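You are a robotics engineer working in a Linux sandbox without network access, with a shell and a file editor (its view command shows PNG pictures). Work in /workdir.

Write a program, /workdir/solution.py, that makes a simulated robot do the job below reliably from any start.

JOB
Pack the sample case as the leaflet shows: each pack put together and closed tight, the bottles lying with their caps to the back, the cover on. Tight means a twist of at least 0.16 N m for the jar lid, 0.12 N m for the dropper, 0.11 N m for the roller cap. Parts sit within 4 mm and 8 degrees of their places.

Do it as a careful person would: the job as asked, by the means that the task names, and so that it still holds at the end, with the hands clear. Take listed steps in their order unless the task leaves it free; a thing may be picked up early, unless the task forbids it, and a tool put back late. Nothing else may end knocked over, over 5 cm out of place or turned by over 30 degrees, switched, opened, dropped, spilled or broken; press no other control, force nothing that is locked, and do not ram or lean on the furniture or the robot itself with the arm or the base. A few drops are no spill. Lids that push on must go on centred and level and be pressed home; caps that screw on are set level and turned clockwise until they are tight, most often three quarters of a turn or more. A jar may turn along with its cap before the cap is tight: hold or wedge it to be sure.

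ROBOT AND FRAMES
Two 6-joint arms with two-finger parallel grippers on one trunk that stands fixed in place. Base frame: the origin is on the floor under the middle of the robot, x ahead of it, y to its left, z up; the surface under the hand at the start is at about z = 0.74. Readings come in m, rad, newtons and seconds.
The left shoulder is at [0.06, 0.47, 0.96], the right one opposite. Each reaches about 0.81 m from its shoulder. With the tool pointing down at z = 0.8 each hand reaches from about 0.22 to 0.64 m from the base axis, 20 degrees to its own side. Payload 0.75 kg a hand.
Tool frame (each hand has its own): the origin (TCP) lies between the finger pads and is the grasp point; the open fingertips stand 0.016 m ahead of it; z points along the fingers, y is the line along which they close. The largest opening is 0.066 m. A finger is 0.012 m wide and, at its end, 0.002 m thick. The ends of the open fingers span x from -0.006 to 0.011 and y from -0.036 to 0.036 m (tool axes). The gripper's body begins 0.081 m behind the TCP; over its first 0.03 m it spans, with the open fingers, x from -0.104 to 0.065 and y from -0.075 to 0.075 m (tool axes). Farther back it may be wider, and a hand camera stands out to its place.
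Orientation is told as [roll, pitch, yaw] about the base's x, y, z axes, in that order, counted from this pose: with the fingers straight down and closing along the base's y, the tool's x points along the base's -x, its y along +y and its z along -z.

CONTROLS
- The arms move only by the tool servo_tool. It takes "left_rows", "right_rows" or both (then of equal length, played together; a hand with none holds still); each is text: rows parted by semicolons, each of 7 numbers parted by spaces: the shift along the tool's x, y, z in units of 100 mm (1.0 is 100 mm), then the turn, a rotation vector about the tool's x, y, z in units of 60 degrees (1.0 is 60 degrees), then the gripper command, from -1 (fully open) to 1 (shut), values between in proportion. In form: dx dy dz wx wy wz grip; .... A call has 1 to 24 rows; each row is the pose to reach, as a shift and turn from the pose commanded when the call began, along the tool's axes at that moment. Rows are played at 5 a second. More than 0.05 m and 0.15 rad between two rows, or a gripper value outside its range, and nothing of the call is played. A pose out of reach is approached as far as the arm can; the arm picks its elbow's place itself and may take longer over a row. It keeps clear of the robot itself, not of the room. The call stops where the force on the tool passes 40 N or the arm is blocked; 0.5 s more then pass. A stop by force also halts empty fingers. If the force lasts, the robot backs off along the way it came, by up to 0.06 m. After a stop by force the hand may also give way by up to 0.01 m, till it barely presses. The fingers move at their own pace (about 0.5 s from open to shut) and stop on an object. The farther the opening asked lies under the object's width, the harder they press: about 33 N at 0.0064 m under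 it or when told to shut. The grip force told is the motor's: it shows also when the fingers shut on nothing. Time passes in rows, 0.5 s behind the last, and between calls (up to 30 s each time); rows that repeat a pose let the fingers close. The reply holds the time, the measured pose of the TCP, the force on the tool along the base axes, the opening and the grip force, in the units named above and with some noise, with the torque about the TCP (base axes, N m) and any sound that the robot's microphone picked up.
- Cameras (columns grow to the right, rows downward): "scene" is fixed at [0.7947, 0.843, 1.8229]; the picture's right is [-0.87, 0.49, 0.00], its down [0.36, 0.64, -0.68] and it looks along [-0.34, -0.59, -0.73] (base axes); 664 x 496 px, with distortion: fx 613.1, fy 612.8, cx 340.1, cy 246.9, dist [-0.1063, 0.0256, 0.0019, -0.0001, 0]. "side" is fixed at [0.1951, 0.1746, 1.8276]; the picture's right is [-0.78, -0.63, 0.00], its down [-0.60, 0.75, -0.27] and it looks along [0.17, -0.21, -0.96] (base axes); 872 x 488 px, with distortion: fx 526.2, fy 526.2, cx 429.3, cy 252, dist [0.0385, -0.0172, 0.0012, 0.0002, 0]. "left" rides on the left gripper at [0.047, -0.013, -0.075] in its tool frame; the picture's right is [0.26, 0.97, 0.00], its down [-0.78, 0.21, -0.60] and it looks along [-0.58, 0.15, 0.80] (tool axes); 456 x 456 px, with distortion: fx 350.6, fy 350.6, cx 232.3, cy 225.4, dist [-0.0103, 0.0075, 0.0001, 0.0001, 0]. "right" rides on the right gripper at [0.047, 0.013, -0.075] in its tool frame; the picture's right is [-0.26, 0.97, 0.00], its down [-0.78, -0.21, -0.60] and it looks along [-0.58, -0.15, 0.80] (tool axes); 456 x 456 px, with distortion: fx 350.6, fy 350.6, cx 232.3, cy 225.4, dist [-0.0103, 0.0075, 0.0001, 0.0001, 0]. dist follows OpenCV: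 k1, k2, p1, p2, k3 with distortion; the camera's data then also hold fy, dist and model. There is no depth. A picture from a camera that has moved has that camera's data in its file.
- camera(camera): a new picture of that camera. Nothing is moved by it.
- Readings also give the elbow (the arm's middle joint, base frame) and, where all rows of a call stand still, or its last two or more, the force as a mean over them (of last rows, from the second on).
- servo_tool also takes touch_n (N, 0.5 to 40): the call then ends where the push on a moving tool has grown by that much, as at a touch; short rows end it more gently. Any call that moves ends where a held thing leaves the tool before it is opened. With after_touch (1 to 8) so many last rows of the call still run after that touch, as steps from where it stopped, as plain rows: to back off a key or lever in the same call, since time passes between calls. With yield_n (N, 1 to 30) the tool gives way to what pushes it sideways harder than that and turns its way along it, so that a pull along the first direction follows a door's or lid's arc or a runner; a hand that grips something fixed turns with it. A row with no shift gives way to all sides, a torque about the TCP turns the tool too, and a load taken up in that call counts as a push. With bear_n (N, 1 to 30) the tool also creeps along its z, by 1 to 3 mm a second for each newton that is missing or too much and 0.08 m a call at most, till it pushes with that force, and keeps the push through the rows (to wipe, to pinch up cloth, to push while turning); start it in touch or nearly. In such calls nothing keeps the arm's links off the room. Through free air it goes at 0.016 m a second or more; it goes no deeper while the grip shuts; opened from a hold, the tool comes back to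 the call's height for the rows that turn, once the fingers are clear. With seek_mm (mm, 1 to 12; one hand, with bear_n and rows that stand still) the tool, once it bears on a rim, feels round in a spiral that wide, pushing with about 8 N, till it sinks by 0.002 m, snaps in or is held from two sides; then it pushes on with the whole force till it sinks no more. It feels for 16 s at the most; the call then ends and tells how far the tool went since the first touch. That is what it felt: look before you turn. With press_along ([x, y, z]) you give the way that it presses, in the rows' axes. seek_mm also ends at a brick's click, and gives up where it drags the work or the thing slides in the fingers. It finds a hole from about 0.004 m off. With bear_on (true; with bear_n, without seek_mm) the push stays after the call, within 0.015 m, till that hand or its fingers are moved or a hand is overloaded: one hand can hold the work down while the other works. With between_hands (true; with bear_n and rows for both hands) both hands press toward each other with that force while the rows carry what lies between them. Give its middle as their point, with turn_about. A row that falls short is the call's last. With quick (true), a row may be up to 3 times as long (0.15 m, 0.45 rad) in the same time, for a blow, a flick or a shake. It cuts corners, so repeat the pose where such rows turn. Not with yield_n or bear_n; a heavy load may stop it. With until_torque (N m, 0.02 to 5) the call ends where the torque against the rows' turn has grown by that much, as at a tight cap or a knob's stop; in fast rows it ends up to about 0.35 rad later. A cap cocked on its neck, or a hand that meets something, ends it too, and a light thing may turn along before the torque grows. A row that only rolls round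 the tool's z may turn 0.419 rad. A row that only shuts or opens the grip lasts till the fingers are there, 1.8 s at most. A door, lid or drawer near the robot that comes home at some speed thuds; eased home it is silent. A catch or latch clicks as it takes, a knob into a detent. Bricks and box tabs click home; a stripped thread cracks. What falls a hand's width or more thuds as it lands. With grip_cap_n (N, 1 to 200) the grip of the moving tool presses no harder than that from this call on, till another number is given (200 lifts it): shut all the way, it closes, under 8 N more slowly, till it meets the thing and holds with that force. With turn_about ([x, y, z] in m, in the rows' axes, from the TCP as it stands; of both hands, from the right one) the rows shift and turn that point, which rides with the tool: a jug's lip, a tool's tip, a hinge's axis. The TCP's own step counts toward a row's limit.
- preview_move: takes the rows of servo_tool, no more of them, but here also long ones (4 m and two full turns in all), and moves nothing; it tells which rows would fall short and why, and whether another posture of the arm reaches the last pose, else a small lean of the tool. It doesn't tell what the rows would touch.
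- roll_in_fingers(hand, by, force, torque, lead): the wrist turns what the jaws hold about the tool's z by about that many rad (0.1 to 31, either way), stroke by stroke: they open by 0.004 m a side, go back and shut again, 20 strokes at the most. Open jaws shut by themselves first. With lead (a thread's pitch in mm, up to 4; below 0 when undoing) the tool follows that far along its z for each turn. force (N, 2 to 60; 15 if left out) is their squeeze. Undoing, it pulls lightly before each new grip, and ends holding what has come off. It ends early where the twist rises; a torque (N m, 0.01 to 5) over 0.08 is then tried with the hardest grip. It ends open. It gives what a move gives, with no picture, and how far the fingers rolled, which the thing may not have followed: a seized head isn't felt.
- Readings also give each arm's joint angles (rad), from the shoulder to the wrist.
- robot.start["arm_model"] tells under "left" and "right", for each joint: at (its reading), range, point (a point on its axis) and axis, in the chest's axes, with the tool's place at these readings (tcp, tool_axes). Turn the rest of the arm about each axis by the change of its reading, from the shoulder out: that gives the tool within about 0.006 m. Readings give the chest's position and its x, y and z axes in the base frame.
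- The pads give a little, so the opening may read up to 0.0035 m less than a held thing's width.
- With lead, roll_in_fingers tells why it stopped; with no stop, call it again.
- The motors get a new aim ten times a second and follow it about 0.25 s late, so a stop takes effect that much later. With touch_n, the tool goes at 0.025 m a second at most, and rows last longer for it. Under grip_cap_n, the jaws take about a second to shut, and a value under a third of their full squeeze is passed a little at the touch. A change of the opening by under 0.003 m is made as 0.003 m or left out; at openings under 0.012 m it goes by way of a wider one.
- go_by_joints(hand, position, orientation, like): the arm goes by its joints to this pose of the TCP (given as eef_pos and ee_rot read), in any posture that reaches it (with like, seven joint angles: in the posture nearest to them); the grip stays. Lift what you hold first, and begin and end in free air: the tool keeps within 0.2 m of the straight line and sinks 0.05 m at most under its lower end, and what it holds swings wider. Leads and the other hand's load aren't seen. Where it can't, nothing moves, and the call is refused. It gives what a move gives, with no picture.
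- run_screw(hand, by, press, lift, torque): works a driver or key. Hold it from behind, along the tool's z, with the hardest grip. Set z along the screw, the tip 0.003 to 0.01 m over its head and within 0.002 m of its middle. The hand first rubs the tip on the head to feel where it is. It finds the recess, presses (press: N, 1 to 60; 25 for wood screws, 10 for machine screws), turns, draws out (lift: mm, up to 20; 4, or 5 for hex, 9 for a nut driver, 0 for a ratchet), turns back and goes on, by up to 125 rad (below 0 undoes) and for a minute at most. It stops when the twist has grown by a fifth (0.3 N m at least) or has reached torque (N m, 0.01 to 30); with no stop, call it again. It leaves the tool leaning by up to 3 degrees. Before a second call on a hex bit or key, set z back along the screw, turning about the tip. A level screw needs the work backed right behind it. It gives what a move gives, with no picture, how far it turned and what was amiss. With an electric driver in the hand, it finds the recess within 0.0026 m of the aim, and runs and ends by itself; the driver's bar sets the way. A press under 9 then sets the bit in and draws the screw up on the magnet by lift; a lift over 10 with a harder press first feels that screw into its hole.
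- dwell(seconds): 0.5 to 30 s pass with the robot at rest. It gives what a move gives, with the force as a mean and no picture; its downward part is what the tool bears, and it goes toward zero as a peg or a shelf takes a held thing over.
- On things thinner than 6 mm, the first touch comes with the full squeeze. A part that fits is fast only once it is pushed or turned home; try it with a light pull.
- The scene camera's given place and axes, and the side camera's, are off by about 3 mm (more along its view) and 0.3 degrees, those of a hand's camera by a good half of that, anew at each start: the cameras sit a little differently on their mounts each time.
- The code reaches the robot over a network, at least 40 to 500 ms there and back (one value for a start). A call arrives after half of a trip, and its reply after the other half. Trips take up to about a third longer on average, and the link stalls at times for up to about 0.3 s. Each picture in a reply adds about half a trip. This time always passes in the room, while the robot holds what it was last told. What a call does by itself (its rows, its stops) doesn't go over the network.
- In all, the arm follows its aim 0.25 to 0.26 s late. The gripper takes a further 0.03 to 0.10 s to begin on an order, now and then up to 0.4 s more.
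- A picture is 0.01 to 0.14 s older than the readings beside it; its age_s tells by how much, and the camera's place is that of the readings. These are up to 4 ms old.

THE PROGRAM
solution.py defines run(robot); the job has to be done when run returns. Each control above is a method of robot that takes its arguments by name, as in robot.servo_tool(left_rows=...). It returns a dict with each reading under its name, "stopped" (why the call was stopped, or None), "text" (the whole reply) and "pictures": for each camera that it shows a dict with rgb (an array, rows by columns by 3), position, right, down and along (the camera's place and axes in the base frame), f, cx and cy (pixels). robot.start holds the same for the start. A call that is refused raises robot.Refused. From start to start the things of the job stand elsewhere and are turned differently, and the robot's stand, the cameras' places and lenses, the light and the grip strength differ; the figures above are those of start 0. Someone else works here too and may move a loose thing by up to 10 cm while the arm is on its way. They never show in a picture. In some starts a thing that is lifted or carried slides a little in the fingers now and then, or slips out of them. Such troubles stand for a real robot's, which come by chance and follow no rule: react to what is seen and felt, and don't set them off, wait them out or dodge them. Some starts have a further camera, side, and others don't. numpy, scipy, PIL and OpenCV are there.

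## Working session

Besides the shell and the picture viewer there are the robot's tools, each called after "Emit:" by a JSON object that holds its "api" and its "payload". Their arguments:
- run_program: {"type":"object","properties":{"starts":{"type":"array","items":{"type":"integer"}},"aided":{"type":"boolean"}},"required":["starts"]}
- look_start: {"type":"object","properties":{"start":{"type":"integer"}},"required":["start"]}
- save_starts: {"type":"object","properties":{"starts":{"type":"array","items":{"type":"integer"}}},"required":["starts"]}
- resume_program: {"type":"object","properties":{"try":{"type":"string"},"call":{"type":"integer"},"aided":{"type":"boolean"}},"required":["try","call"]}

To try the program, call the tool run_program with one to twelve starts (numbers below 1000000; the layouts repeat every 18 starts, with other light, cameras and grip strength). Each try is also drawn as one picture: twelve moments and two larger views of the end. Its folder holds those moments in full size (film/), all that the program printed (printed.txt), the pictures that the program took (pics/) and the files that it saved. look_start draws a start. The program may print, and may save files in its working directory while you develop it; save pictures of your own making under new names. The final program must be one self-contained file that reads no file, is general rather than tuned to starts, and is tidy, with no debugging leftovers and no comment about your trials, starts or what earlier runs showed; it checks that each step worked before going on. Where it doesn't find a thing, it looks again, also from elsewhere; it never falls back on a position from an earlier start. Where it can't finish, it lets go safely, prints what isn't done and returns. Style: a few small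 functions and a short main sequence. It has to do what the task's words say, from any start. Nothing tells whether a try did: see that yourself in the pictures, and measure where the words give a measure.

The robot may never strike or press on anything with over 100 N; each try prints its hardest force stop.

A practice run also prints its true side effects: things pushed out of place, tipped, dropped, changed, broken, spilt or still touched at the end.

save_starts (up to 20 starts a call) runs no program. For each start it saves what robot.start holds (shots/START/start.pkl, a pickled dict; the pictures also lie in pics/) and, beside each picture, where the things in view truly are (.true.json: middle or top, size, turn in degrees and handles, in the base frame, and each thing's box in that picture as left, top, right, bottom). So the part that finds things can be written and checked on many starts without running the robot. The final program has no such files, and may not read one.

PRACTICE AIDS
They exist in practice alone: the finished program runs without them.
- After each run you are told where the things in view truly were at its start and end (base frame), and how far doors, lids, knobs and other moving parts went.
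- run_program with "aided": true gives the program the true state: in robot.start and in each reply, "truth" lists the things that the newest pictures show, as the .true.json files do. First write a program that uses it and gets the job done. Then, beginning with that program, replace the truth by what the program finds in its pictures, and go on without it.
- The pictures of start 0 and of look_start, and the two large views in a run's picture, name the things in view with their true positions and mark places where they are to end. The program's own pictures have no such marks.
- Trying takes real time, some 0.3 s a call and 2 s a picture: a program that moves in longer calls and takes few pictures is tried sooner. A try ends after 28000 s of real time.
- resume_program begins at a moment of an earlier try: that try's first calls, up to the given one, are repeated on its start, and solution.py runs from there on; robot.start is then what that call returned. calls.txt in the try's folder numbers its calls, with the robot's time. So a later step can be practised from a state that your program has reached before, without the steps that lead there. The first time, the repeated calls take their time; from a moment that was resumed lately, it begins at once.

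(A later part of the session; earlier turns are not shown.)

```bash
cd /workdir && cat src/a_geom.py src/b_kin.py src/c_vision.py
```

```text
"""Packs the sample case as its leaflet shows, with two arms and their hand cameras.

Everything is found by fitting the edges of known shapes to pictures. The arms and their cameras are
first calibrated on the case; each grasp, joint and placement is then measured again at close range.
"""
import itertools
from collections import namedtuple

import cv2
import numpy as np
from scipy.optimize import least_squares
from scipy.spatial import ConvexHull
from scipy.spatial.distance import cdist
from scipy.spatial.transform import Rotation

MM, DEG = 0.001, np.pi / 180
X, Y, Z = np.eye(3)
norm, inv = np.linalg.norm, np.linalg.inv


class Trouble(Exception):
    """A step did not work; it may be tried again."""


# ---------------------------------------------------------------- poses (4 x 4 matrices)

def screw(step):
    """The pose that shifts by step[:3] and turns by the rotation vector step[3:]."""
    pose = np.eye(4)
    pose[:3, :3] = cv2.Rodrigues(np.array(step[3:], float))[0]
    pose[:3, 3] = step[:3]
    return pose


def unscrew(pose):
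    return np.r_[pose[:3, 3], Rotation.from_matrix(pose[:3, :3]).as_rotvec()]


def small_step(a, b):
    """The step from pose a to the nearby pose b, in a's axes."""
    m = a[:3, :3].T @ b[:3, :3]
    return np.r_[(b[:3, 3] - a[:3, 3]) @ a[:3, :3], np.array([m[2, 1] - m[1, 2], m[0, 2] - m[2, 0], m[1, 0] - m[0, 1]]) / 2]


def shift(by):
    pose = np.eye(4)
    pose[:3, 3] = by
    return pose


def turn(by):
    return screw([0, 0, 0, *by])


def frame(origin, z, y):
    """The pose at origin with this z axis and its y axis as near to y as may be."""
    pose = shift(origin)
    pose[:3, 2] = unit(z)
    pose[:3, 0] = unit(np.cross(y, z))
    pose[:3, 1] = np.cross(pose[:3, 2], pose[:3, 0])
    return pose


def carry(pose, points):
    return np.asarray(points) @ pose[:3, :3].T + pose[:3, 3]


def unit(vector):
    return np.asarray(vector) / (norm(vector, axis=-1, keepdims=True) + 1e-12)


def angle(a, b):
    return np.arccos(np.clip(unit(a) @ unit(b), -1, 1))


def heading(azimuth):
    return np.array([np.cos(azimuth), np.sin(azimuth), 0.0])


def between(a, b, share):
    return a @ screw(unscrew(inv(a) @ b) * share)


# ---------------------------------------------------------------- shapes (sizes given in mm)

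def ring(radius, z, x=0, y=0, count=48):
    return np.array([radius * heading(a) + [x, y, z] for a in np.arange(count) * 2 * np.pi / count])


def rectangle(length, width, z, x=0, y=0):
    return np.array([[x + i * length / 2, y + j * width / 2, z] for i, j in ((1, 1), (-1, 1), (-1, -1), (1, -1))])


def lathe(*profile):
    return np.vstack([ring(radius, z) for radius, z in profile])


def block(length, width, foot, top, x=0, y=0):
    return np.vstack([rectangle(length, width, z, x, y) for z in (foot, top)])


def hull_edges(hull):
    """Each edge of a convex hull as (start, end, normal of one face, normal of the other)."""
    normals = hull.equations[:, :3]
    return [(*hull.points[np.delete(corners, k)], normals[i], normals[j])
            for i, corners in enumerate(hull.simplices) for k, j in enumerate(hull.neighbors[i])
            if j > i and normals[i] @ normals[j] < 0.9999]


class Shape:
    """Convex pieces plus outlines drawn on them, with points along every edge that a camera may see."""

    def __init__(self, *pieces, marks=(), step=2.0, clear=False, cut=-np.inf):
        hulls = [ConvexHull(np.asarray(piece) * MM) for piece in pieces]
        self.planes = [np.unique(hull.equations.round(7), axis=0) for hull in hulls]
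        self.corners = np.vstack([hull.points[hull.vertices] for hull in hulls])
        self.middle = (self.corners.min(0) + self.corners.max(0)) / 2
        self.radius = norm(self.corners - self.middle, axis=1).max()
        self.clear = clear
        edges = [edge for hull in hulls for edge in hull_edges(hull)]
        edges += [(a * MM, b * MM, Z, -Z) for mark in marks for a, b in zip(mark, np.roll(mark, 1, 0))]
        samples = []
        for a, b, one, other in edges:
            count = max(1, round(norm(b - a) / (step * MM)))
            samples += [(a + (b - a) * (k + 0.5) / count, b - a, one, other) for k in range(count)]
        samples = np.array([row for row in samples if row[0][2] > cut * MM])
        self.points, self.tangents, self.faces = samples[:, 0], unit(samples[:, 1]), samples[:, 2:]
        self.sharp = (self.faces[:, 0] * self.faces[:, 1]).sum(1) < 0.45
        self.skin = self.points[np.unique((self.points / (self.radius / 4)).round(), axis=0, return_index=True)[1]]

    def distance(self, points):
        """About how far the points lie outside the shape (below zero inside)."""
        return np.min([(points @ p[:, :3].T + p[:, 3]).max(-1) for p in self.planes], axis=0)

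    def hides(self, points, eye, margin):
        """Which points cannot be seen from eye, with the shape grown by margin."""
        hidden = np.zeros(len(points), bool)
        for planes in self.planes:
            start = points @ planes[:, :3].T + planes[:, 3] - margin
            rate = (eye - points) @ planes[:, :3].T + 1e-12
            cross = -start / rate
            enter = np.where(rate < 0, cross, 0).max(1, initial=0)
            hidden |= enter < np.where(rate > 0, cross, 1).min(1, initial=1)
        return hidden

    def outline(self, eye, creases=True):
        """Points and tangents of the silhouettes and creases that show from eye."""
        front = np.einsum('nkj,nj->nk', self.faces, eye - self.points) > 0
        shown = np.flatnonzero((front[:, 0] != front[:, 1]) | (creases & self.sharp & (front[:, 0] | self.clear)))
        if not self.clear:
            shown = shown[~self.hides(self.points[shown], eye, -0.2 * MM)]
        return self.points[shown], self.tangents[shown]


# ---------------------------------------------------------------- the arms' geometry

UPPER_ARM, FOREARM, HAND = np.array([0.05955, 0, 0.3]), 0.3, 0.2
LOWEST = np.array([-1.9, -1.815, -1.2, -3.054, 0.15, -3.054])
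HIGHEST = np.array([1.9, 1.222, 1.536, 3.054, 2.199, 3.054])
TO_ELBOW, TO_WRIST, TO_TOOL = shift(UPPER_ARM), shift(X * FOREARM), frame(X * HAND, X, Y)
DOWN = frame([0, 0, 0], -Z, Y)


def links(q):
    """The poses of upper arm, forearm and tool, seen from the shoulder."""
    upper = turn(Z * q[0]) @ turn(Y * q[1])
    fore = upper @ TO_ELBOW @ turn(Y * q[2])
    return upper, fore, fore @ TO_WRIST @ turn(X * q[3]) @ turn(Y * q[4]) @ turn(X * q[5]) @ TO_TOOL


def posture(pose):
    """The joint angles, wrist bent forward, that put the tool there, seen from the shoulder; None if it is too far."""
    wrist = pose[:3, 3] - pose[:3, 2] * HAND
    far, upper = norm(wrist), norm(UPPER_ARM)
    if not 0.1 < far < upper + FOREARM:
        return None
    rise = np.arcsin(wrist[2] / far)
    waist = np.arctan2(wrist[1], wrist[0])
    shoulder = angle(UPPER_ARM, X) - rise - np.arccos((upper ** 2 + far ** 2 - FOREARM ** 2) / (2 * upper * far))
    slope = np.arccos((FOREARM ** 2 + far ** 2 - upper ** 2) / (2 * FOREARM * far)) - rise
    m = (turn(Z * waist) @ turn(Y * slope))[:3, :3].T @ pose[:3, :3] @ TO_TOOL[:3, :3].T
    return np.array([waist, shoulder, slope - shoulder, np.arctan2(m[1, 0], -m[2, 0]),
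                     np.arccos(np.clip(m[0, 0], -1, 1)), np.arctan2(m[0, 1], m[0, 2])])


def jacobian(q):
    """The step of the tool, in its own axes, for a turn of each joint."""
    tool = links(q)[2]
    return np.array([small_step(tool, links(q + 1e-5 * joint)[2]) for joint in np.eye(6)]).T / 1e-5


def sag_and_slack(q):
    """How far each soft joint hangs off its command, and how far its friction lets it trail to either side."""
    upper, fore, tool = links(q)
    outward = heading(q[0])
    load = (9.05 * fore[:3, 3] + 12.5 * carry(fore, X * FOREARM) + 0.7 * tool[:3, 2]) @ outward
    sag = [0, 3.18 * load, 6 * fore[:3, 0] @ outward, 0, 0, 0]
    return np.array(sag) / 1000, np.array([2.4, 10 + 1.1 * load, 6, 3, 3.5, 3.5]) / 1000


def finger(side, back):
    """The corners (mm) of a shut finger, from its tip back to the sections given as (z, x from, x to, y from, y to)."""
    sections = [(16.4, -1.6, 8.4, 0.2, 2.0), (-39, -21.1, 19.5, 5.4, 25.8), *back]
    return np.array([(x, side * y, z) for z, x0, x1, y0, y1 in sections for x in (x0, x1) for y in (y0, y1)])


def finger_balls():
    """Balls (x, y, z, radius) that fill the shut finger on the side of +y."""
    rows = []
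    for z, count in ((15.5, 4), (12, 4), (8, 4), (3, 3), (-4, 3), (-13, 3), (-25, 2), (-41, 2), (-62, 3)):
        x0, x1, y0, y1 = (np.interp(-z, (-16.4, 39, 62), ends) for ends in
                          ((-1.6, -21, -32), (8.4, 19.5, 32), (0.2, 5.4, 6), (2, 26, 28)))
        radius = (y1 - y0) / 2
        rows += [(x, y0 + radius, z, radius) for x in np.linspace(x0 + radius, x1 - radius, count)]
    return np.array(rows) * MM


FINGER_TIPS = [Shape(finger(side, []), step=1.5, cut=-30) for side in (1, -1)]
FINGERS = [Shape(finger(side, []), finger(side, [(-52, -28, 31, 5.5, 28), (-76, -32, 30, 6, 28)])[4:], step=9)
           for side in (1, -1)]
PALM = Shape(block(60, 154, -114, -76), block(84, 84, -230, -114), block(80, 46, -150, -90, x=-76), step=30)
FINGER_BALLS = finger_balls()
PALM_BALLS = np.array([(x, y, -96, 21) for x in (-12, 12) for y in (-60, -36, -12, 12, 36, 60)]
                      + [(53, y, -82, 15) for y in (-13, 13)] + [(-86, y, -118, 29) for y in (-5, 5)]
                      + [(-45, 0, -122, 20), (0, 0, -130, 36), (0, 0, -165, 45), (0, 0, -200, 45)]) * MM
FOREARM_BALLS = np.array([(x, 0, 0, 45) for x in np.arange(0, 300, 50)]) * MM
CAMERA = {side: frame([0.0474, -0.0126 * side, -0.0758 + 0.0006 * side], [-0.5767, 0.1531 * side, 0.8025],
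                      [-0.7756, 0.2059 * side, -0.5967]) for side in (1, -1)}


# ---------------------------------------------------------------- pictures

def sample(image, pixels):
    """The image at these (column, row) places, zero outside it."""
    flat = pixels.reshape(-1, 2).astype(np.float32)
    grid = np.pad(flat, ((0, -len(flat) % 1024 + 1024), (0, 0))).reshape(-1, 1024, 2)
    values = cv2.remap(image, grid, None, cv2.INTER_LINEAR).reshape(-1, image.shape[2])
    return values[:len(flat)].reshape(*pixels.shape[:-1], image.shape[2])


class View:
    """An undistorted picture with its edges, and the pose that its camera was said to have."""

    def __init__(self, picture):
        self.focus = np.array([picture['f'], picture.get('fy', picture['f'])])
        self.centre = np.array([picture['cx'], picture['cy']])
        matrix = np.r_[np.c_[np.diag(self.focus), self.centre], [Z]]
        self.size = np.array(picture['rgb'].shape[1::-1])
        maps = cv2.initUndistortRectifyMap(matrix, np.array(picture.get('dist', np.zeros(5)), float), None, matrix,
                                           tuple(map(int, self.size)), cv2.CV_32FC1)
        rgb = cv2.remap(np.float32(picture['rgb']), *maps, cv2.INTER_CUBIC, borderMode=cv2.BORDER_REPLICATE)
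        self.rgb = cv2.GaussianBlur(rgb, (0, 0), 0.7)
        across, down = (cv2.Scharr(self.rgb, -1, *order, scale=1 / 32) for order in ((1, 0), (0, 1)))
        xx, xy, yy = (across * across).sum(2), (across * down).sum(2), (down * down).sum(2)
        faint = (2.5 + 0.025 * cv2.blur(self.rgb.mean(2), (9, 9))) ** 2
        self.tensor = np.dstack([xx, xy, yy, faint])
        self.flows = {0: np.dstack([xx - yy, 2 * xy]) / (xx + yy + faint)[..., None]}
        self.told = frame(picture['position'], picture['along'], picture['down'])
        self.pose = self.told
        self.blockers = []

    def project(self, points):
        return points[..., :2] / np.maximum(points[..., 2:], 0.005) * self.focus + self.centre

    def inside(self, pixels, border=3):
        return ((pixels > border) & (pixels < self.size - 1 - border)).all(-1)

    def normals(self, points, tangents):
        """The directions in the picture across edges that are given in the camera's frame."""
        along = tangents[..., :2] * points[..., 2:] - points[..., :2] * tangents[..., 2:]
        return unit(along[..., ::-1] * [1, -1])

    def hidden(self, points, but=()):
        """Which points (in the camera's frame) lie behind known things other than these."""
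        hidden = np.zeros(len(points), bool)
        for owner, shape, pose, margin in self.blockers if len(points) else ():
            middle = carry(pose, shape.middle)
            share = np.clip(points @ middle / (points ** 2).sum(1), 0, 1)
            near = norm(points * share[:, None] - middle, axis=1) < shape.radius + 0.005
            if owner not in but and near.any():
                back = inv(pose)
                hidden[near] |= shape.hides(carry(back, points[near]), back[:3, 3], margin)
        return hidden

    def outline(self, shape, pose, but=(), creases=True):
        """The edge points and tangents of a shape at this pose (in the camera's frame) that are in sight."""
        points, tangents = shape.outline(inv(pose)[:3, 3], creases)
        seen = carry(pose, points)
        keep = np.flatnonzero(self.inside(self.project(seen)) & (seen[:, 2] > 0.02))
        keep = keep[~self.hidden(seen[keep], but)]
        return points[keep], tangents[keep]

    def agreement(self, outline, poses, blur):
        """For each pose, the sum over the outline of how clearly the picture has an edge along it (0 to 1 each)."""
        if blur not in self.flows:
            self.flows[blur] = cv2.GaussianBlur(self.flows[0], (0, 0), blur)
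        points = outline[0] @ np.swapaxes(poses[..., :3, :3], -1, -2) + poses[..., None, :3, 3]
        first = poses.reshape(-1, 4, 4)[poses.size // 32]
        u, v = self.normals(carry(first, outline[0]), outline[1] @ first[:3, :3].T).T
        return (sample(self.flows[blur], self.project(points)) * np.c_[u * u - v * v, 2 * u * v]).sum((-1, -2))

    def edges(self, outline, pose, reach):
        """How far (pixels) the picture's edges lie off the outline, their weights, and the rates by a step of pose."""
        points = carry(pose, outline[0])
        normals = self.normals(points, outline[1] @ pose[:3, :3].T)
        steps = np.arange(-np.ceil(reach) - 1, np.ceil(reach) + 2)
        across = self.project(points)[:, None] + steps[:, None] * normals[:, None]
        aside = (normals[:, ::-1] * [1, -1])[:, None]
        xx, xy, yy, faint = np.moveaxis(sum(sample(self.tensor, across + k * aside) for k in (-1, 0, 1)) / 3, -1, 0)
        u, v = normals.T[..., None]
        power = np.maximum(u * u * xx + 2 * u * v * xy + v * v * yy, 1e-6)
        clearness = np.maximum(2 * power - xx - yy, 0) / (xx + yy + faint + 1e-6)
        before, peak, after = (np.log(power)[:, k:len(steps) - 2 + k] for k in range(3))
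        offsets = steps[1:-1] + (after - before) / np.maximum(2 * (2 * peak - before - after), 1e-6)
        weights = clearness[:, 1:-1] ** 2 * np.exp(-2 * (offsets / reach) ** 2) * ((peak > before) & (peak >= after))
        best = np.arange(len(points)), weights.argmax(1)
        pull = normals * self.focus / points[:, 2:]
        pull = np.c_[pull, -(pull * points[:, :2]).sum(1) / points[:, 2]] @ pose[:3, :3]
        return np.clip(offsets[best], -reach, reach), weights[best], np.c_[pull, np.cross(outline[0], pull)]


class Sight(namedtuple('Sight', 'view shape but creases', defaults=[(), True])):
    """A shape in a picture; the things listed in `but` do not hide it."""

    def outline(self, pose):
        return self.view.outline(self.shape, pose, self.but, self.creases)


Fit = namedtuple('Fit', 'x spread match count information')


def fit(sights, place, spread, reaches=(6, 6, 4, 3, 2, 2, 2), x=None, worth=np.inf):
    """Finds the x, near zero within spread, for which the shapes at the poses place(x) best lie on the edges.

    Neighbouring edge points err alike, so all of a sight's points count for `worth` separate ones at the most.
    """
    spread = np.asarray(spread, float)
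    x = np.zeros(len(spread)) if x is None else np.array(x, float)
    free = np.flatnonzero(spread)
    for count, reach in enumerate(reaches):
        poses = place(x)
        if count % 3 == 0:
            outlines = [sight.outline(pose) for sight, pose in zip(sights, poses)]
            nudged = [place(x + 1e-5 * np.eye(len(x))[i]) for i in free]
            rates = [np.array([small_step(pose, n[k]) for n in nudged]).T / 1e-5 for k, pose in enumerate(poses)]
        information, gradient, match = np.diag(spread[free] ** -2.0), -x[free] / spread[free] ** 2, []
        for sight, outline, pose, rate in zip(sights, outlines, poses, rates):
            offsets, weights, pull = sight.view.edges(outline, pose, reach)
            match.append(weights.sum())
            pull, weights = pull @ rate, weights / (1 + weights.sum() / worth)
            information += pull.T @ (pull * weights[:, None])
            gradient += pull.T @ (weights * offsets)
        x[free] += np.linalg.solve(information, gradient)
    left = np.zeros(len(x))
    left[free] = np.sqrt(np.diag(inv(information)))
    return Fit(x, left, np.array(match), np.array([len(o[0]) for o in outlines]), information)
```

```bash
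cd /workdir && cat src/d_arm.py src/e_things.py src/f_cell.py
```

```text
# ---------------------------------------------------------------- an arm

WIDEST = 0.0661
STIFFNESS = np.array([250, 265, 400, 60, 100, 12.0])
ERROR_SPREAD = np.r_[[0.03] * 6, [0.01, 0.01, 0.005, 0.006, 0.006, 0.02], 0.0012, 0.0012, 0.0025, [0.004] * 3]


class Arm:
    """One arm: its readings, their calibration, and motion that makes up for sag and friction.

    Joint angles (q) are as the motors read them. `errors` holds what lies between them and the truth:
    six joint offsets, a step of the shoulder and a step of the camera on its mount.
    """

    def __init__(self, cell, name, side):
        self.cell, self.name, self.side = cell, name, side
        self.shoulder = shift([0.06, 0.47 * side, 0.96])
        self.signs = np.array([-side, 1, 1, -side, 1, -side])
        self.errors = np.zeros(18)
        self.grip = WIDEST
        self.read(cell.robot.start)
        self.forget()

    def read(self, reply):
        q = np.delete(reply[self.name + '_joint angles'], 2) * self.signs - [0, 0, np.pi / 2, 0, 0, 0]
        told = shift(reply[self.name + '_eef_pos'])
        told[:3, :3] = Rotation.from_euler('xyz', reply[self.name + '_ee_rot']).as_matrix() @ DOWN[:3, :3]
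        weights = np.repeat([8.0, 1.5], 3)
        rates, rest = jacobian(q) * weights[:, None], small_step(self.shoulder @ links(q)[2], told) * weights
        self.q = q + np.linalg.solve(rates.T @ rates + np.eye(6), rates.T @ rest)
        self.opening = reply[self.name + '_opening']
        self.force, self.torque = np.array(reply[self.name + '_force']), np.array(reply[self.name + '_wrist_torque'])

    def tool(self, q, errors=None):
        errors = self.errors if errors is None else errors
        return self.shoulder @ screw(errors[6:12]) @ links(q + errors[:6])[2]

    @property
    def pose(self):
        return self.tool(self.q)

    @property
    def aim(self):
        return self.tool(self.goal)

    @property
    def mount(self):
        return CAMERA[self.side] @ screw(self.errors[12:])

    def posture(self, pose, margin=0.06):
        q = posture(inv(self.shoulder @ screw(self.errors[6:12])) @ pose)
        q = None if q is None else q - self.errors[:6]
        return q if q is not None and (q > LOWEST + margin).all() and (q < HIGHEST - margin).all() else None

    def line(self, q, poses):
        """The joint angles along these poses, going on from q; None where the arm cannot follow them."""
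        path = [q]
        for pose in poses:
            path.append(self.posture(pose, 0.01))
            if path[-1] is None or abs(path[-1] - path[-2]).max() > 0.45:
                return None
        return path[1:]

    def balls(self, q, opening=None, load=None):
        """Balls (x, y, z, radius) that fill forearm and hand; load adds points (tool frame) of what it holds."""
        _, fore, tool = (self.shoulder @ screw(self.errors[6:12]) @ link for link in links(q + self.errors[:6]))
        one = FINGER_BALLS + [0, (self.opening if opening is None else opening) / 2, 0, 0]
        hand = np.vstack([one, one * [1, -1, 1, 1], PALM_BALLS] + ([] if load is None else [np.c_[load, 0 * load[:, 0]]]))
        return np.vstack([np.c_[carry(pose, balls[:, :3]), balls[:, 3]] for pose, balls in
                          ((fore, FOREARM_BALLS), (tool, hand))])

    def pieces(self, opening=None, fingers=FINGERS):
        """The fingers as (shape, pose in the tool's frame)."""
        half = (self.opening if opening is None else opening) / 2
        return [(shape, shift(Y * half * side)) for shape, side in zip(fingers, (1, -1))]

    def command(self, q):
        """The pose to order so that the joints come to rest at q and press with the force `push`."""
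        sag, slack = sag_and_slack(q)
        self.leaning = np.clip(self.leaning + (q + self.trim - self.target) / 0.0015, -1, 1)
        self.goal, self.target = q, q + self.trim
        bend = self.push @ self.aim[:3, :3] @ jacobian(q)[:3] / STIFFNESS if self.push.any() else 0
        return self.shoulder @ links(self.target - sag + 0.9 * slack * self.leaning + bend)[2]

    def swing(self, q):
        """Goes straight in joint space."""
        self.trim = np.zeros(6)
        fine = [links(part)[2] for part in np.linspace(self.goal, q, 21)]
        longest = max(max(norm(step[:3]) / 0.035, norm(step[3:]) / 0.11) for step in map(small_step, fine, fine[1:]))
        self.play(np.linspace(self.goal, q, int(max(20 * longest, abs(q - self.goal).max() / 0.15)) + 2)[1:])

    def anchor(self):
        """Orders the present pose outright, so that the rows that follow count from a known one."""
        order = self.command(self.goal)
        like = np.insert((self.goal + [0, 0, np.pi / 2, 0, 0, 0]) * self.signs, 2, 0)
        turned = Rotation.from_matrix(order[:3, :3] @ DOWN[:3, :3]).as_euler('xyz')
        self.cell.call('go_by_joints', hand=self.name, position=order[:3, 3].tolist(), orientation=turned.tolist(),
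                       like=like.tolist())
        self.order = order

    def play(self, path, **options):
        """Plays one row for each set of joint angles."""
        for first in range(0, len(path), 20):
            orders = [self.command(q) for q in path[first:first + 20]]
            rows = [[*unscrew(inv(self.order) @ order) * np.repeat([10, 3 / np.pi], 3), 1 - 2 * self.grip / WIDEST]
                    for order in orders]
            text = ';'.join(' '.join(f'{number:.5f}' for number in row) for row in rows)
            self.order = orders[-1]
            reply = self.cell.call('servo_tool', **{self.name + '_rows': text}, **options)
            if reply['stopped']:
                self.forget()
                raise Trouble(f'the {self.name} arm was stopped: {reply["stopped"]}')

    def forget(self):
        """Takes the measured pose for the commanded one, as the robot does after a stop."""
        self.goal = self.target = self.q
        self.leaning, self.trim, self.push = np.zeros(6), np.zeros(6), np.zeros(3)
        self.order = self.shoulder @ links(self.q)[2]

    def follow(self, poses):
        path = self.line(self.goal, poses)
        if path is None:
            raise Trouble(f'the {self.name} arm cannot reach there')
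        self.play(path)

    def move(self, pose, speed=0.1):
        """Goes in a straight line."""
        self.follow(steps(self.aim, pose, speed / 5))

    @property
    def lag(self):
        return self.aim[:3, 3] - self.pose[:3, 3]

    def correct(self, free=np.zeros(3)):
        """Trims the big joints so that the next move makes up the lag, except along the direction `free`."""
        rates = self.aim[:3, :3] @ jacobian(self.goal)[:3, :3]
        lag = self.lag - free * (self.lag @ free)
        self.trim[:3] += 0.8 * np.linalg.solve(rates.T @ rates + 0.002 * np.eye(3), rates.T @ lag)

    def settle(self, within=0.7 * MM, free=np.zeros(3)):
        for _ in range(4):
            if norm(self.lag - free * (self.lag @ free)) > within:
                self.correct(free)
                self.play([self.goal])

    def press(self, force):
        self.push = np.array(force, float)
        self.play([self.goal] * 2)

        self.grip = float(np.clip(opening, 0, WIDEST))
        self.play([self.goal] * 2)


def steps(start, end, length=0.02, turned=0.12):
    """Poses along the straight way from start (left out) to end."""
    step = unscrew(inv(start) @ end)
    count = int(max(norm(step[:3]) / length, norm(step[3:]) / turned)) + 1
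    return [start @ screw(step * (k + 1) / count) for k in range(count)]


# ---------------------------------------------------------------- the things (mm; z runs from the foot up)

BOARD_TOP, TABLE_TOP, FOAM_TOP = 0.75, 0.74, 26


def dome(radius, top):
    return [(radius * np.cos(a), top - radius + radius * np.sin(a)) for a in np.array([0, 30, 60, 85]) * DEG]


SHAPES = {
    'case': Shape(block(158, 254, 0, 6), np.vstack([block(144, 240, 6, 24.8), rectangle(141.6, 237.6, FOAM_TOP)]), step=4,
                  marks=[ring(27.2, FOAM_TOP, 34, 84), rectangle(48.5, 48.5, FOAM_TOP, -38, 84),
                         rectangle(108, 35.5, FOAM_TOP, 0, 18), rectangle(82.5, 22.8, FOAM_TOP, 0, -29),
                         rectangle(90, 42.4, FOAM_TOP, 0, -83)]),
    'board': Shape(block(320, 880, -10, 0), step=6),
    'hanger': Shape(block(64, 60, 0, 64), step=3),
    'jar': Shape(lathe((25.6, 0), (25.6, 21)), lathe((23.5, 21), (23.5, 32)), clear=True),
    'cup': Shape(lathe((20, 0), (20, 26)), lathe((23.4, 26), (23.4, 28)), marks=[ring(18.4, 28)]),
    'liner': Shape(lathe((17, 0), (17, 6)), lathe((23.3, 6), (23.3, 8))),
    'lid': Shape(lathe((26.5, 0), (26.5, 17))),
    'dropper bottle': Shape(lathe((16.1, 0), (16.1, 52), (8.8, 61.5)), lathe((8.8, 61.5), (8.8, 76))),
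    'dropper': Shape(lathe((2, -52), (3.5, -44), (3.5, 0)), lathe((11.5, 0), (11.5, 17)), lathe((6.7, 17), *dome(6.7, 42))),
    'roller bottle': Shape(lathe((9.9, 0), (9.9, 49)), lathe((7.4, 49), (7.4, 63))),
    'insert': Shape(lathe((5, 0), (5.3, 8)), lathe((7.4, 8), (7.4, 16)), lathe(*dome(4.5, 20)), step=1),
    'roller cap': Shape(lathe((10, 0), (10, 27))),
    'perfume bottle': Shape(block(23.6, 39.6, 0, 59.5), lathe((8.3, 59.5), (8.3, 71)), lathe((5.6, 71), (5.6, 82))),
    'perfume cap': Shape(lathe((11.3, 0), (11.3, 27))),
    'compact': Shape(block(45.2, 45.2, 0, 18), marks=[ring(10.9, 18), ring(13.1, 18)]),
    'cover': Shape(block(248, 152, 0, 56), lathe((11.5, 56), (11.5, 74)), clear=True, step=4),
}
TABLE = Shape(block(900, 1300, -300, -10, x=285), block(3000, 200, -300, 1000, y=-750), step=500)
LEAFLET = Shape(np.vstack([rectangle(200, 470, -10, x=225), rectangle(100, 470, 260, x=300)]), step=100)
STAND = Shape(block(430, 1210, 760, 835, x=-30), *(np.vstack([ring(radius, z, 60, y, 12) for z in (835, top)])
                                                   for y in (470, -470) for radius, top in ((110, 855), (80, 1020))), step=500)
UNKNOWN = Shape(block(500, 1100, 0, 112, x=70), step=500)


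class Thing:
    """Something with a shape and a pose, which is given in the frame of its parent: a hand, a thing or the room."""

    def __init__(self, name, shape):
        self.name, self.shape = name, shape
        self.parent, self.local = None, None

    @property
    def pose(self):
        return self.local if self.parent is None else self.parent.pose @ self.local

    @property
    def root(self):
        """The hand that carries it, or the lowest thing of its pack."""
        return self if self.parent is None else self.parent.root if isinstance(self.parent, Thing) else self.parent

    def put(self, pose, parent=None):
        self.parent, self.local = parent, pose if parent is None else inv(parent.pose) @ pose

    def seen(self, view):
        """Its pose in the camera's frame when the picture was taken."""
        moved = view.hands[self.root][0] @ inv(self.root.pose) if self.root in view.hands else np.eye(4)
        return inv(view.pose) @ moved @ self.pose

    @property
    def middle(self):
        return carry(self.pose, self.shape.middle)

    def bears(self, other):
        return other is self or isinstance(other.parent, Thing) and self.bears(other.parent)


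# ---------------------------------------------------------------- the work cell

class Cell:
    """Both arms, what is known of the things, and moves that keep clear of them."""

    def __init__(self, robot):
        self.robot = robot
        self.left, self.right = self.arms = Arm(self, 'left', 1), Arm(self, 'right', -1)
        self.things = {name: Thing(name, shape) for name, shape in SHAPES.items()}
        self.room, self.heard = [], ''
        self.random = np.random.default_rng(0)

    def __getitem__(self, name):
        return self.things[name]

    def call(self, control, **arguments):
        try:
            reply = getattr(self.robot, control)(**arguments)
        except self.robot.Refused as refusal:
            raise Trouble(f'{control} was refused: {refusal}')
        if 'time_s' in reply:
            self.heard += ''.join(line for line in reply['text'].splitlines() if line.startswith('heard'))
            for arm in self.arms:
                arm.read(reply)
        return reply

    def other(self, arm):
        return self.right if arm is self.left else self.left

    def known(self):
        return [thing for thing in self.things.values() if thing.local is not None]

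    def pack(self, root):
        """Everything that a hand carries, or a thing with all that is on it."""
        return [thing for thing in self.known() if thing.root is root]

    def look(self, arm=None):
        """A picture from a hand's camera, or else from the scene camera."""
        self.call('dwell', seconds=0.5)
        name = arm.name if arm else 'scene'
        view = View(self.call('camera', camera=name)['pictures'][name])
        view.arm, view.hands = arm, {hand: (hand.pose, hand.opening) for hand in self.arms}
        if arm:
            view.q, view.rest = arm.q, inv(arm.shoulder @ links(arm.q)[2] @ CAMERA[arm.side]) @ view.told
            view.pose = arm.pose @ CAMERA[arm.side] @ view.rest @ screw(arm.errors[12:])
        self.furnish(view)
        return view

    def furnish(self, view):
        """Tells a view all that is known to stand in its way."""
        view.blockers = [(thing, thing.shape, thing.seen(view), 0.5 * MM) for thing in self.known()
                         if not thing.shape.clear and thing.name != 'board']
        for hand, (pose, opening) in view.hands.items():
            tool, margin = (inv(hand.mount), 0.7 * MM) if hand is view.arm else (inv(view.pose) @ pose, 2 * MM)
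            view.blockers += [((hand, k), shape, tool @ at, margin) for k, (shape, at) in enumerate(hand.pieces(opening))]
            view.blockers += [] if hand is view.arm else [(hand, PALM, tool, margin)]

    def load(self, arm):
        """Points (tool frame) on all that a hand carries."""
        back = inv(arm.pose)
        return np.vstack([np.zeros((0, 3))] + [carry(back @ thing.pose, thing.shape.skin) for thing in self.pack(arm)])

    def obstacles(self, arm, but=()):
        things = [(thing.shape, thing.pose) for thing in self.known() if thing.root is not arm and thing not in but]
        return [(shape, carry(pose, shape.middle), inv(pose)) for shape, pose in things + self.room + [(STAND, np.eye(4))]]

    def clearance(self, arm, path, opening=None, load=None, but=(), obstacles=None):
        """How far the arm and its load stay from everything else on this path, up to 40 mm."""
        load = self.load(arm) if load is None else load
        balls = np.vstack([arm.balls(q, opening, load) for q in path])
        least = 40 * MM
        for shape, middle, back in self.obstacles(arm, but) if obstacles is None else obstacles:
            near = balls[norm(balls[:, :3] - middle, axis=1) < balls[:, 3] + shape.radius + least]
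            least = np.min(shape.distance(carry(back, near[:, :3])) - near[:, 3], initial=least)
        other = self.other(arm)
        return least if other in but else min(least, between_balls(balls, other.balls(other.q)))

    def travel(self, arm, goal, margin=20 * MM):
        """Takes the arm to these joint angles on a free way, which may begin and end close to things."""
        start, load, obstacles = arm.goal, self.load(arm), self.obstacles(arm)
        ends = [(arm.tool(q)[:3, 3], self.clearance(arm, [q], load=load, obstacles=obstacles)) for q in (start, goal)]

        def free(a, b):
            shares = np.linspace(0, 1, int(abs((b - a) * [4, 4, 3, 2, 2, 1]).max() / 0.1) + 2)[1:]
            for share in sorted(shares, key=lambda s: round(s * len(shares)) % 4):
                q = a + share * (b - a)
                at = arm.tool(q)[:3, 3]
                needed = min(margin, *(room - 2 * MM + 0.15 * norm(at - end) for end, room in ends))
                if self.clearance(arm, [q], load=load, obstacles=obstacles) < needed:
                    return False
            return True

        for q in find_way(start, goal, free, self.random):
            arm.swing(q)


def between_balls(a, b):
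    return (cdist(a[:, :3], b[:, :3]) - a[:, 3:] - b[:, 3]).min()


def find_way(start, goal, free, random):
    """Joint angles to pass from start to goal, each step free: straight, or by growing a tree from both ends."""
    trees, lift = ([[start]], [[goal]]), np.array([0, -1, 0, 0, 0, 0.0])
    if free(start, goal):
        return [goal]
    for count in range(400):
        own, far = trees[count % 2], trees[1 - count % 2]
        way = own[0] if count < 8 else own[random.integers(len(own))]
        step = lift * 0.1 * (1 + count // 2) if count < 8 else random.normal(0.2 * lift, 0.3) * random.uniform(0.3, 1.5)
        new = np.clip(way[-1] + step, LOWEST + 0.05, HIGHEST - 0.05)
        if not free(way[-1], new):
            continue
        own.append(way + [new])
        meeting = min(far, key=lambda other: norm(other[-1] - new) + other[-1][1])
        if free(new, meeting[-1]):
            whole = own[-1] + meeting[::-1]
            return (whole[::-1] if count % 2 else whole)[1:]
    raise Trouble('found no free way')
```

```bash
cd /workdir && cat src/g_calib.py src/h_measure.py src/i_skills.py
```

```text
# ---------------------------------------------------------------- calibration

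def grid(*axes):
    return np.array(list(itertools.product(*axes)))


def span(half, step):
    return np.arange(-round(half / step), round(half / step) + 1) * step


def looking_at(cell, arm, target, distances, count, tilt=0.9):
    """Random postures, well clear of everything, in which the hand's camera looks at the target."""
    found, obstacles = [], cell.obstacles(arm)
    for _ in range(40 * count):
        lean = heading(cell.random.uniform(0, 2 * np.pi)) * tilt * cell.random.uniform() ** 0.5
        camera = shift(target) @ turn(lean) @ turn(Z * cell.random.uniform(0, 2 * np.pi)) @ DOWN
        tool = camera @ shift(-Z * cell.random.uniform(*distances)) @ inv(arm.mount)
        q = arm.posture(tool, 0.15)
        if q is not None and cell.clearance(arm, [q], obstacles=obstacles) > 30 * MM:
            found.append(q)
        if len(found) == count:
            break
    return found


def camera_at(arm, q, rest, errors):
    return arm.tool(q, errors) @ CAMERA[arm.side] @ rest @ screw(errors[12:])


def most_telling(arm, options, count):
    """The postures that together tell most about the arm's errors, in an order that keeps the way short."""
    rates = []
    for q in options:
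        poses = [camera_at(arm, q, np.eye(4), errors) for errors in np.vstack([np.zeros(18), np.diag(ERROR_SPREAD)])]
        rates.append(np.array([small_step(poses[0], pose) for pose in poses[1:]]) / np.repeat([0.001, 0.003], 3))
    information, chosen = np.eye(18), []
    for _ in range(count):
        best = np.argmax([np.linalg.slogdet(information + rate @ rate.T)[1] for rate in rates])
        information += rates[best] @ rates[best].T
        chosen.append(options[best])
    order = [arm.q]
    while chosen:
        order.append(chosen.pop(np.argmin([norm(q - order[-1]) for q in chosen])))
    return order[1:]


def measure_mount(arm, views):
    """Where the camera sits on the hand, from the open fingers in its pictures."""
    sights = [Sight(view, shape, [(arm, k)], False) for view in views for k, shape in enumerate(FINGER_TIPS)]

    def place(x):
        return [inv(CAMERA[arm.side] @ screw(x)) @ pose for _, pose in arm.pieces(WIDEST)] * len(views)

    shifts = grid(span(5 * MM, 0.5 * MM), span(5 * MM, 0.5 * MM), span(9 * MM, MM), [0], [0], [0])
    score = 0
    for sight, pose in zip(sights[:4], place(np.zeros(6))):
        poses = np.repeat(pose[None], len(shifts), 0)
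        poses[:, :3, 3] -= shifts[:, :3]
        score += sight.view.agreement(sight.outline(pose), poses, 1.5)
    return fit(sights, place, ERROR_SPREAD[12:] * 3, (5, 4, 3, 2, 2), shifts[score.argmax()])


def sight_case(cell, view, camera, doubt):
    """The camera's true pose, from the case and the board in its picture, and how well that is known."""
    sights = [Sight(view, cell[name].shape, [cell['case']] * (name == 'case')) for name in ('case', 'board')]
    poses = [inv(camera) @ cell[name].pose for name in ('case', 'board')]
    view.blockers = [b if b[0] is not cell['case'] else (*b[:2], poses[0], 0) for b in view.blockers]
    turns = grid([0], [0], [0], span(doubt, 0.007), span(doubt, 0.007), span(doubt / 2, 0.025))
    back = np.array([screw(-step) for step in turns])
    best = turns[view.agreement(sights[0].outline(poses[0]), back @ poses[0], 1.5).argmax()]
    found = fit(sights, lambda x: [inv(screw(x)) @ pose for pose in poses], [0.02] * 3 + [0.1] * 3,
                (8, 8, 6, 4, 3, 2, 2, 2), best)
    doubts = inv(found.information) * 3 + np.diag(np.repeat([0.0004, 0.0012], 3) ** 2)
    return camera @ screw(found.x), np.linalg.cholesky(inv(doubts)).T, found.match[0] / max(found.count[0], 50)


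def calibrate(cell, arm):
    """Finds an arm's errors from pictures of the case, taken in very different postures."""
    views = []
    for q in most_telling(arm, looking_at(cell, arm, cell['case'].pose[:3, 3], (0.24, 0.36), 90), 8):
        cell.travel(arm, q, 25 * MM)
        views.append(cell.look(arm))
    mount = measure_mount(arm, views)
    firmness = np.linalg.cholesky(inv(inv(mount.information) * 30 + np.diag(np.repeat([0.0002, 0.0005], 3) ** 2))).T
    arm.errors[12:] = mount.x
    for doubt in (0.14, 0.03):
        seen = [(view, *sight_case(cell, view, camera_at(arm, view.q, view.rest, arm.errors), doubt)) for view in views]

        def misses(errors):
            return np.concatenate([errors / ERROR_SPREAD, firmness @ (errors[12:] - mount.x)]
                                  + [weights @ small_step(camera, camera_at(arm, view.q, view.rest, errors))
                                     for view, camera, weights, match in seen if match > 0.35])

        arm.errors = least_squares(misses, arm.errors, loss='cauchy', f_scale=2.0, x_scale=ERROR_SPREAD).x
    agreeing = (norm(misses(arm.errors)[24:].reshape(-1, 6), axis=1) < 7).sum()
    note('calibrated', arm.name, (arm.errors * 1000).round(1), [round(s[3], 2) for s in seen], norm(misses(arm.errors)[18:].reshape(-1, 6), axis=1).round(1))
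    if agreeing < 5:
        raise Trouble(f'could not calibrate the {arm.name} arm')


# ---------------------------------------------------------------- measuring things that are about where they should be

class Freedom:
    """How far a thing, with all that is on it, may be off: three shifts (mm) and three turns (degrees) in given axes."""

    def __init__(self, cell, thing, shifts, turns, axes=np.eye(4)):
        self.thing, self.spread = thing, np.r_[np.multiply(shifts, MM), np.multiply(turns, DEG)]
        self.parts = [(part, inv(thing.pose) @ part.pose) for part in cell.known() if thing.bears(part)]
        self.pivot = inv(thing.pose) @ frame(thing.middle, axes[:3, 2], axes[:3, 1])

    def move(self, step):
        return self.pivot @ screw(step) @ inv(self.pivot)

    def sights(self, view):
        return [(Sight(view, part.shape, [part]), self.thing.seen(view), local) for part, local in self.parts]

    def search(self, views, fine=MM):
        """The step, on a grid over the whole spread, with most of the outline on edges."""
        sizes = np.repeat([fine, 1.5 * fine / self.thing.shape.radius], 3)
        axes = [span(2.5 * spread, size) if spread > size else [0] for spread, size in zip(self.spread, sizes)]
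        shifts, scored = grid(*axes[:3]), []
        for turned in grid(*axes[3:]):
            score = -0.5 * ((shifts / self.spread[:3]) ** 2).sum(1) - 0.5 * ((turned / self.spread[3:]) ** 2).sum()
            for sight, seen, local in (row for view in views for row in self.sights(view)):
                poses = np.repeat([seen @ self.move([0, 0, 0, *turned]) @ local], len(shifts), 0)
                outline = sight.outline(poses[0])
                poses[:, :3, 3] += shifts @ (seen @ self.pivot)[:3, :3].T
                score += sight.view.agreement(outline, poses, 1.2)
            scored.append((score.max(), *shifts[score.argmax()], *turned))
        return np.array(max(scored)[1:])


def adjust(cell, views, *freedoms, wobble=0.0, search=True):
    """Moves things to where the pictures show them; the cameras after the first may be off by wobble (mm).

    Gives, for each thing, the share of its outline that lies on edges.
    """
    for view in views:
        cell.furnish(view)
    rows = [(i, len(freedoms) + k, *row) for i, freedom in enumerate(freedoms)
            for k, view in enumerate(views) for row in freedom.sights(view)]

    def place(x):
        x = x.reshape(-1, 6)
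        moves = [freedom.move(step) for freedom, step in zip(freedoms, x)] + [screw(step) for step in x[len(freedoms):]]
        return [moves[k] @ seen @ moves[i] @ local for i, k, _, seen, local in rows]

    spread = [freedom.spread for freedom in freedoms] + [np.repeat([wobble * MM * (k > 0), 0], 3) for k in range(len(views))]
    first = [freedom.search(views[:1] if wobble else views) if search else np.zeros(6) for freedom in freedoms]
    found = fit([row[2] for row in rows], place, np.ravel(spread), (4, 4, 3, 2, 2, 2), np.r_[np.ravel(first), [0] * 6 * len(views)], 8)
    for freedom, step in zip(freedoms, found.x.reshape(-1, 6)):
        freedom.thing.local = freedom.thing.local @ freedom.move(step)
    owners = np.array([row[0] for row in rows])
    shares = [found.match[owners == i].sum() / max(found.count[owners == i].sum(), 20) for i in range(len(freedoms))]
    note('  adjust', *[(f.thing.name, (x * [1e3, 1e3, 1e3, 57, 57, 57]).round(1).tolist(), round(float(s), 2)) for f, x, s in zip(freedoms, found.x.reshape(-1, 6), shares)], found.count)
    return shares


def resting(cell, thing, doubt=2.0):
    return Freedom(cell, thing, [doubt, doubt, 1], [0.5, 0.5, 2 * doubt])


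def in_hand(cell, thing, doubt=1.5):
    return Freedom(cell, thing, [doubt, 0.3, doubt], [1, 3 * doubt, 1], thing.root.pose)


# ---------------------------------------------------------------- grasping and setting down

ROUND, SQUARE, FLAT = np.arange(0, 360, 15), np.arange(0, 360, 90), np.array([0, 180])
Grip = namedtuple('Grip', 'pose width bonus')
Way = namedtuple('Way', 'score pose start')
Plan = namedtuple('Plan', 'score arm grip way')


def grips(width, station, leans, back, azimuths=ROUND):
    """Tool poses in a thing's frame, the first lean preferred. Lean is 0 from its top, 90 from its side (degrees);
    the fingertips reach `back` past its axis at the height `station` (mm)."""
    return [Grip(frame(Z * station * MM, heading(azimuth) * np.sin(lean * DEG) - Z * np.cos(lean * DEG),
                       heading(azimuth + side * np.pi / 2)) @ shift(np.array([-3, 0, back - 16.4]) * MM), width * MM, -0.1 * rank)
            for rank, lean in enumerate(leans) for azimuth in azimuths * DEG for side in ((1, -1) if lean % 180 else (1,))]


SQUEEZE = {'cup': 3 * MM, 'liner': 3 * MM}
CARRYING = {
    'roller cap': {90: grips(20, 13.5, (90, 75, 105, 60, 120), 6, FLAT)},
    'insert': {90: grips(15, 12, (90, 75, 105, 60, 120), 4, FLAT)},
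}


def spun(pose, azimuths=ROUND):
    return [pose @ turn(Z * azimuth * DEG) for azimuth in azimuths]


def ease(q):
    """From 1 for a posture far from all limits down to 0."""
    return min(1, *((q - LOWEST) / 0.4), *((HIGHEST - q) / 0.4)) - 0.05 * abs(q[3])


def ways(cell, arm, poses, exits, opening, load=None, but=(), floor=-np.inf):
    """The ways to these tool poses that score above floor; exits(pose) lists the poses that a straight move must
    be free to, and each way starts at the first of them."""
    grounds = [cell['board'], *but]
    things, under = cell.obstacles(arm, grounds), [row for row in cell.obstacles(arm) if row[0] is SHAPES['board']]
    load = np.zeros((0, 3)) if load is None else load
    found = [(ease(q), index, q) for index, q in enumerate(map(arm.posture, poses)) if q is not None]
    for score, index, q in sorted(found, reverse=True):
        if score + 1 <= floor:
            return
        lines = [arm.line(q, steps(poses[index], end)) for end in exits(poses[index])]
        if None in lines:
            continue
        path = [q] + sum(lines, [])
        room = cell.clearance(arm, path, opening, load, but, things)
        score = min(score, *(ease(line[-1]) + 0.2 for line in lines)) + min(room / (12 * MM), 1)
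        if room > 1.5 * MM and score > floor and cell.clearance(arm, [q], opening, load[:0], but, under) > 0.3 * MM:
            floor = score
            yield Way(score, poses[index], lines[0][-1])


def best_way(*arguments, **options):
    return max(ways(*arguments, **options), key=lambda way: way.score, default=None)


def backed(pose, by=45 * MM):
    return pose @ shift(-Z * by)


def raised(pose, by=40 * MM):
    return shift(Z * by) @ pose


def wide(grip, spare=24 * MM):
    return min(grip.width + spare, WIDEST)


def way_down(cell, arm, thing, grip, goals, but=(), floor=-np.inf):
    """The best way to set a thing, held by this grip, at one of the goals."""
    skin = np.vstack([carry(inv(grip.pose) @ inv(thing.pose) @ part.pose, part.shape.skin)
                      for part in cell.known() if thing.bears(part)])
    return best_way(cell, arm, [goal @ grip.pose for goal in goals], lambda pose: [raised(pose), backed(pose, 30 * MM)],
                    wide(grip, 10 * MM), skin[skin[:, 2] < -1], [*cell.pack(thing.root if thing.root is thing else thing), thing, *but], floor)


def holds(cell, arm, thing, options, pose):
    """The grips with which an arm can take a thing that rests at pose, the best first."""
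    lift = 75 * MM if thing.name == 'dropper' else 40 * MM
    found = [(grip, best_way(cell, arm, [pose @ grip.pose], lambda at: [backed(at), raised(at, lift)], wide(grip),
                             but=cell.pack(thing.root))) for grip in options if abs((pose @ grip.pose)[2, 1]) < 0.2]
    return sorted((Plan(way.score + grip.bonus, arm, grip, way) for grip, way in found if way), key=lambda plan: -plan.score)


def plan_move(cell, thing, plans, goals, but=(), floor=0.0):
    """The best of these holds for setting the thing at one of the goals, if it scores above floor."""
    best = None
    for plan in plans:
        down = plan.score > floor and way_down(cell, plan.arm, thing, plan.grip, goals, but, floor - plan.grip.bonus)
        if down:
            floor = min(plan.score, down.score + plan.grip.bonus)
            best = plan._replace(score=floor)
    return best


def stance(thing, tipped):
    """The pose of a thing that rests at the origin, tipped by 0 (standing), 90 (lying) or 180 degrees."""
    corners = carry(turn(Y * tipped * DEG), thing.shape.corners)
    return shift(-(corners.min(0) + corners.max(0) * [1, 1, 0]) / [2, 2, 1]) @ turn(Y * tipped * DEG)


def tipping(thing):
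    return 90 * round(angle(thing.pose[:3, 2], Z) / (90 * DEG))


def free_places(cell, thing, tipped, count=400):
    """Random poses on the board that leave room round the thing."""
    others = [row for row in cell.obstacles(None, [cell['board'], *cell.pack(thing.root)]) if row[0] is not TABLE]
    for _ in range(count):
        x, y, yaw = cell.random.uniform(-1, 1, 3) * [0.14, 0.42, np.pi]
        pose = cell['board'].pose @ screw([x, y, 0, 0, 0, yaw]) @ stance(thing, tipped)
        skin = carry(pose, thing.shape.skin)
        if ((abs(carry(inv(cell['board'].pose), skin)[:, :2]) < [0.148, 0.42]).all()
                and all(shape.distance(carry(back, skin)).min() > 18 * MM for shape, _, back in others)):
            yield pose


def relocate(cell, thing, tipped, rate, floor):
    """Sets a thing down at a free place, if one rates above floor and an arm can take it there."""
    plans = [plan for arm in cell.arms for plan in holds(cell, arm, thing, CARRYING[thing.name][tipping(thing)], thing.pose)]
    plans, best = sorted(plans, key=lambda plan: -plan.score), None
    for pose in free_places(cell, thing, tipped):
        plan = plan_move(cell, thing, plans, [pose], floor=floor)
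        score = plan and min(plan.score, rate(pose))
        if plan and score > floor:
            best, floor = (plan, pose), score + 0.05
        if floor > min(1.75, plans[0].score if plans else 0):
            break
    note('relocate', thing.name, floor, best and best[1][:3, 3])
    if best:
        pick(cell, thing, best[0])
        set_down(cell, thing, best[0].grip, [best[1]])
    return bool(best)


def fetch(cell, arm, thing, options, goals=None, but=()):
    """Takes a thing so that it can be set at one of the goals; first shifts it to a better place if need be."""
    def plan_from(pose):
        plans = holds(cell, arm, thing, options, pose)
        return plan_move(cell, thing, plans, goals, but) if goals else plans[0] if plans else None

    plan = plan_from(thing.pose)
    if (not plan or plan.score < 0.9) and thing.name in CARRYING:
        if relocate(cell, thing, tipping(thing), lambda pose: getattr(plan_from(pose), 'score', 0), plan.score + 0.4 if plan else 0):
            plan = plan_from(thing.pose)
    if not plan:
        raise Trouble(f'found no way to take the {thing.name}')
    pick(cell, thing, plan)
    return plan.grip


def close_on(arm, thing, width, squeeze=None):
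    """Shuts the fingers on a thing and checks that it is between them."""
    arm.grip = width - squeeze if squeeze else 0.0
    arm.play([arm.goal] * 5)
    note('  closed on', thing.name, arm.opening * 1000)
    if not -2.6 * MM < arm.opening - width < 2 * MM:
        raise Trouble(f'missed the {thing.name}')


def take_over(arm, thing):
    """Notes that the thing is now in the hand, drawn to the middle between the fingers."""
    local = inv(arm.pose) @ thing.pose
    thing.put(arm.pose @ shift(-Y * carry(local, thing.shape.middle)[1]) @ local, arm)


def creep_to(arm, pose, along):
    """Goes the last stretch to pose, making up the lag on the way."""
    arm.move(shift(-along * 8 * MM) @ pose)
    arm.correct()
    arm.move(shift(-along * 3 * MM) @ pose, 0.03)
    arm.correct()
    arm.move(pose, 0.03)


def pick(cell, thing, plan):
    _, arm, grip, way = plan
    note('pick', thing.name, arm.name, plan.score, way.start)
    arm.grip = wide(grip)
    cell.travel(arm, way.start)
    arm.set_grip(wide(grip))
    adjust(cell, [cell.look(arm)], resting(cell, thing))
    creep_to(arm, thing.pose @ grip.pose, arm.aim[:3, 2])
    note('  lag', arm.lag * 1000)
    close_on(arm, thing, grip.width, SQUEEZE.get(thing.name))
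    take_over(arm, thing)
    arm.move(raised(arm.aim, 75 * MM if thing.name == 'dropper' else 40 * MM))
    adjust(cell, [cell.look(arm)], in_hand(cell, thing))


def lower(arm, pose):
    """Goes down to pose in short steps, or till something holds the hand up; gives how far above pose it is."""
    for step in steps(arm.aim, pose, 3.5 * MM):
        arm.follow([step])
        note('    lower', arm.lag * 1000, (arm.pose[2, 3] - pose[2, 3]) * 1000)
        if arm.lag[2] < -2.5 * MM:
            break
    return arm.pose[2, 3] - pose[2, 3]


def carry_over(cell, thing, grip, goals, but=()):
    """Brings a held thing above the goal that suits the arm best; gives that goal."""
    arm = thing.root
    way = way_down(cell, arm, thing, grip._replace(pose=inv(thing.local)), goals, but)
    if not way:
        raise Trouble(f'found no way to set the {thing.name} down')
    cell.travel(arm, way.start)
    return way.pose @ thing.local


def set_down(cell, thing, grip, goals):
    arm, goal = thing.root, carry_over(cell, thing, grip, goals)
    adjust(cell, [cell.look(arm)], in_hand(cell, thing))
    arm.move(raised(goal @ inv(thing.local), 6 * MM))
    arm.settle(MM)
    lower(arm, raised(goal @ inv(thing.local), -1.5 * MM))
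    let_go(arm, thing, None, goal)


def let_go(arm, thing, parent=None, pose=None, spare=10 * MM):
    arm.push = np.zeros(3)
    arm.move(shift(-arm.lag * Z) @ arm.aim)
    thing.put(thing.pose if pose is None else pose, parent)
    arm.set_grip(arm.opening + spare)
    arm.move(backed(arm.aim, 30 * MM))


def tool_for(thing, goal):
    """The tool pose that brings a held thing to goal, left as it is turned about its axis."""
    return frame(goal[:3, 3], goal[:3, 2], thing.pose[:3, 1]) @ inv(thing.local)
```

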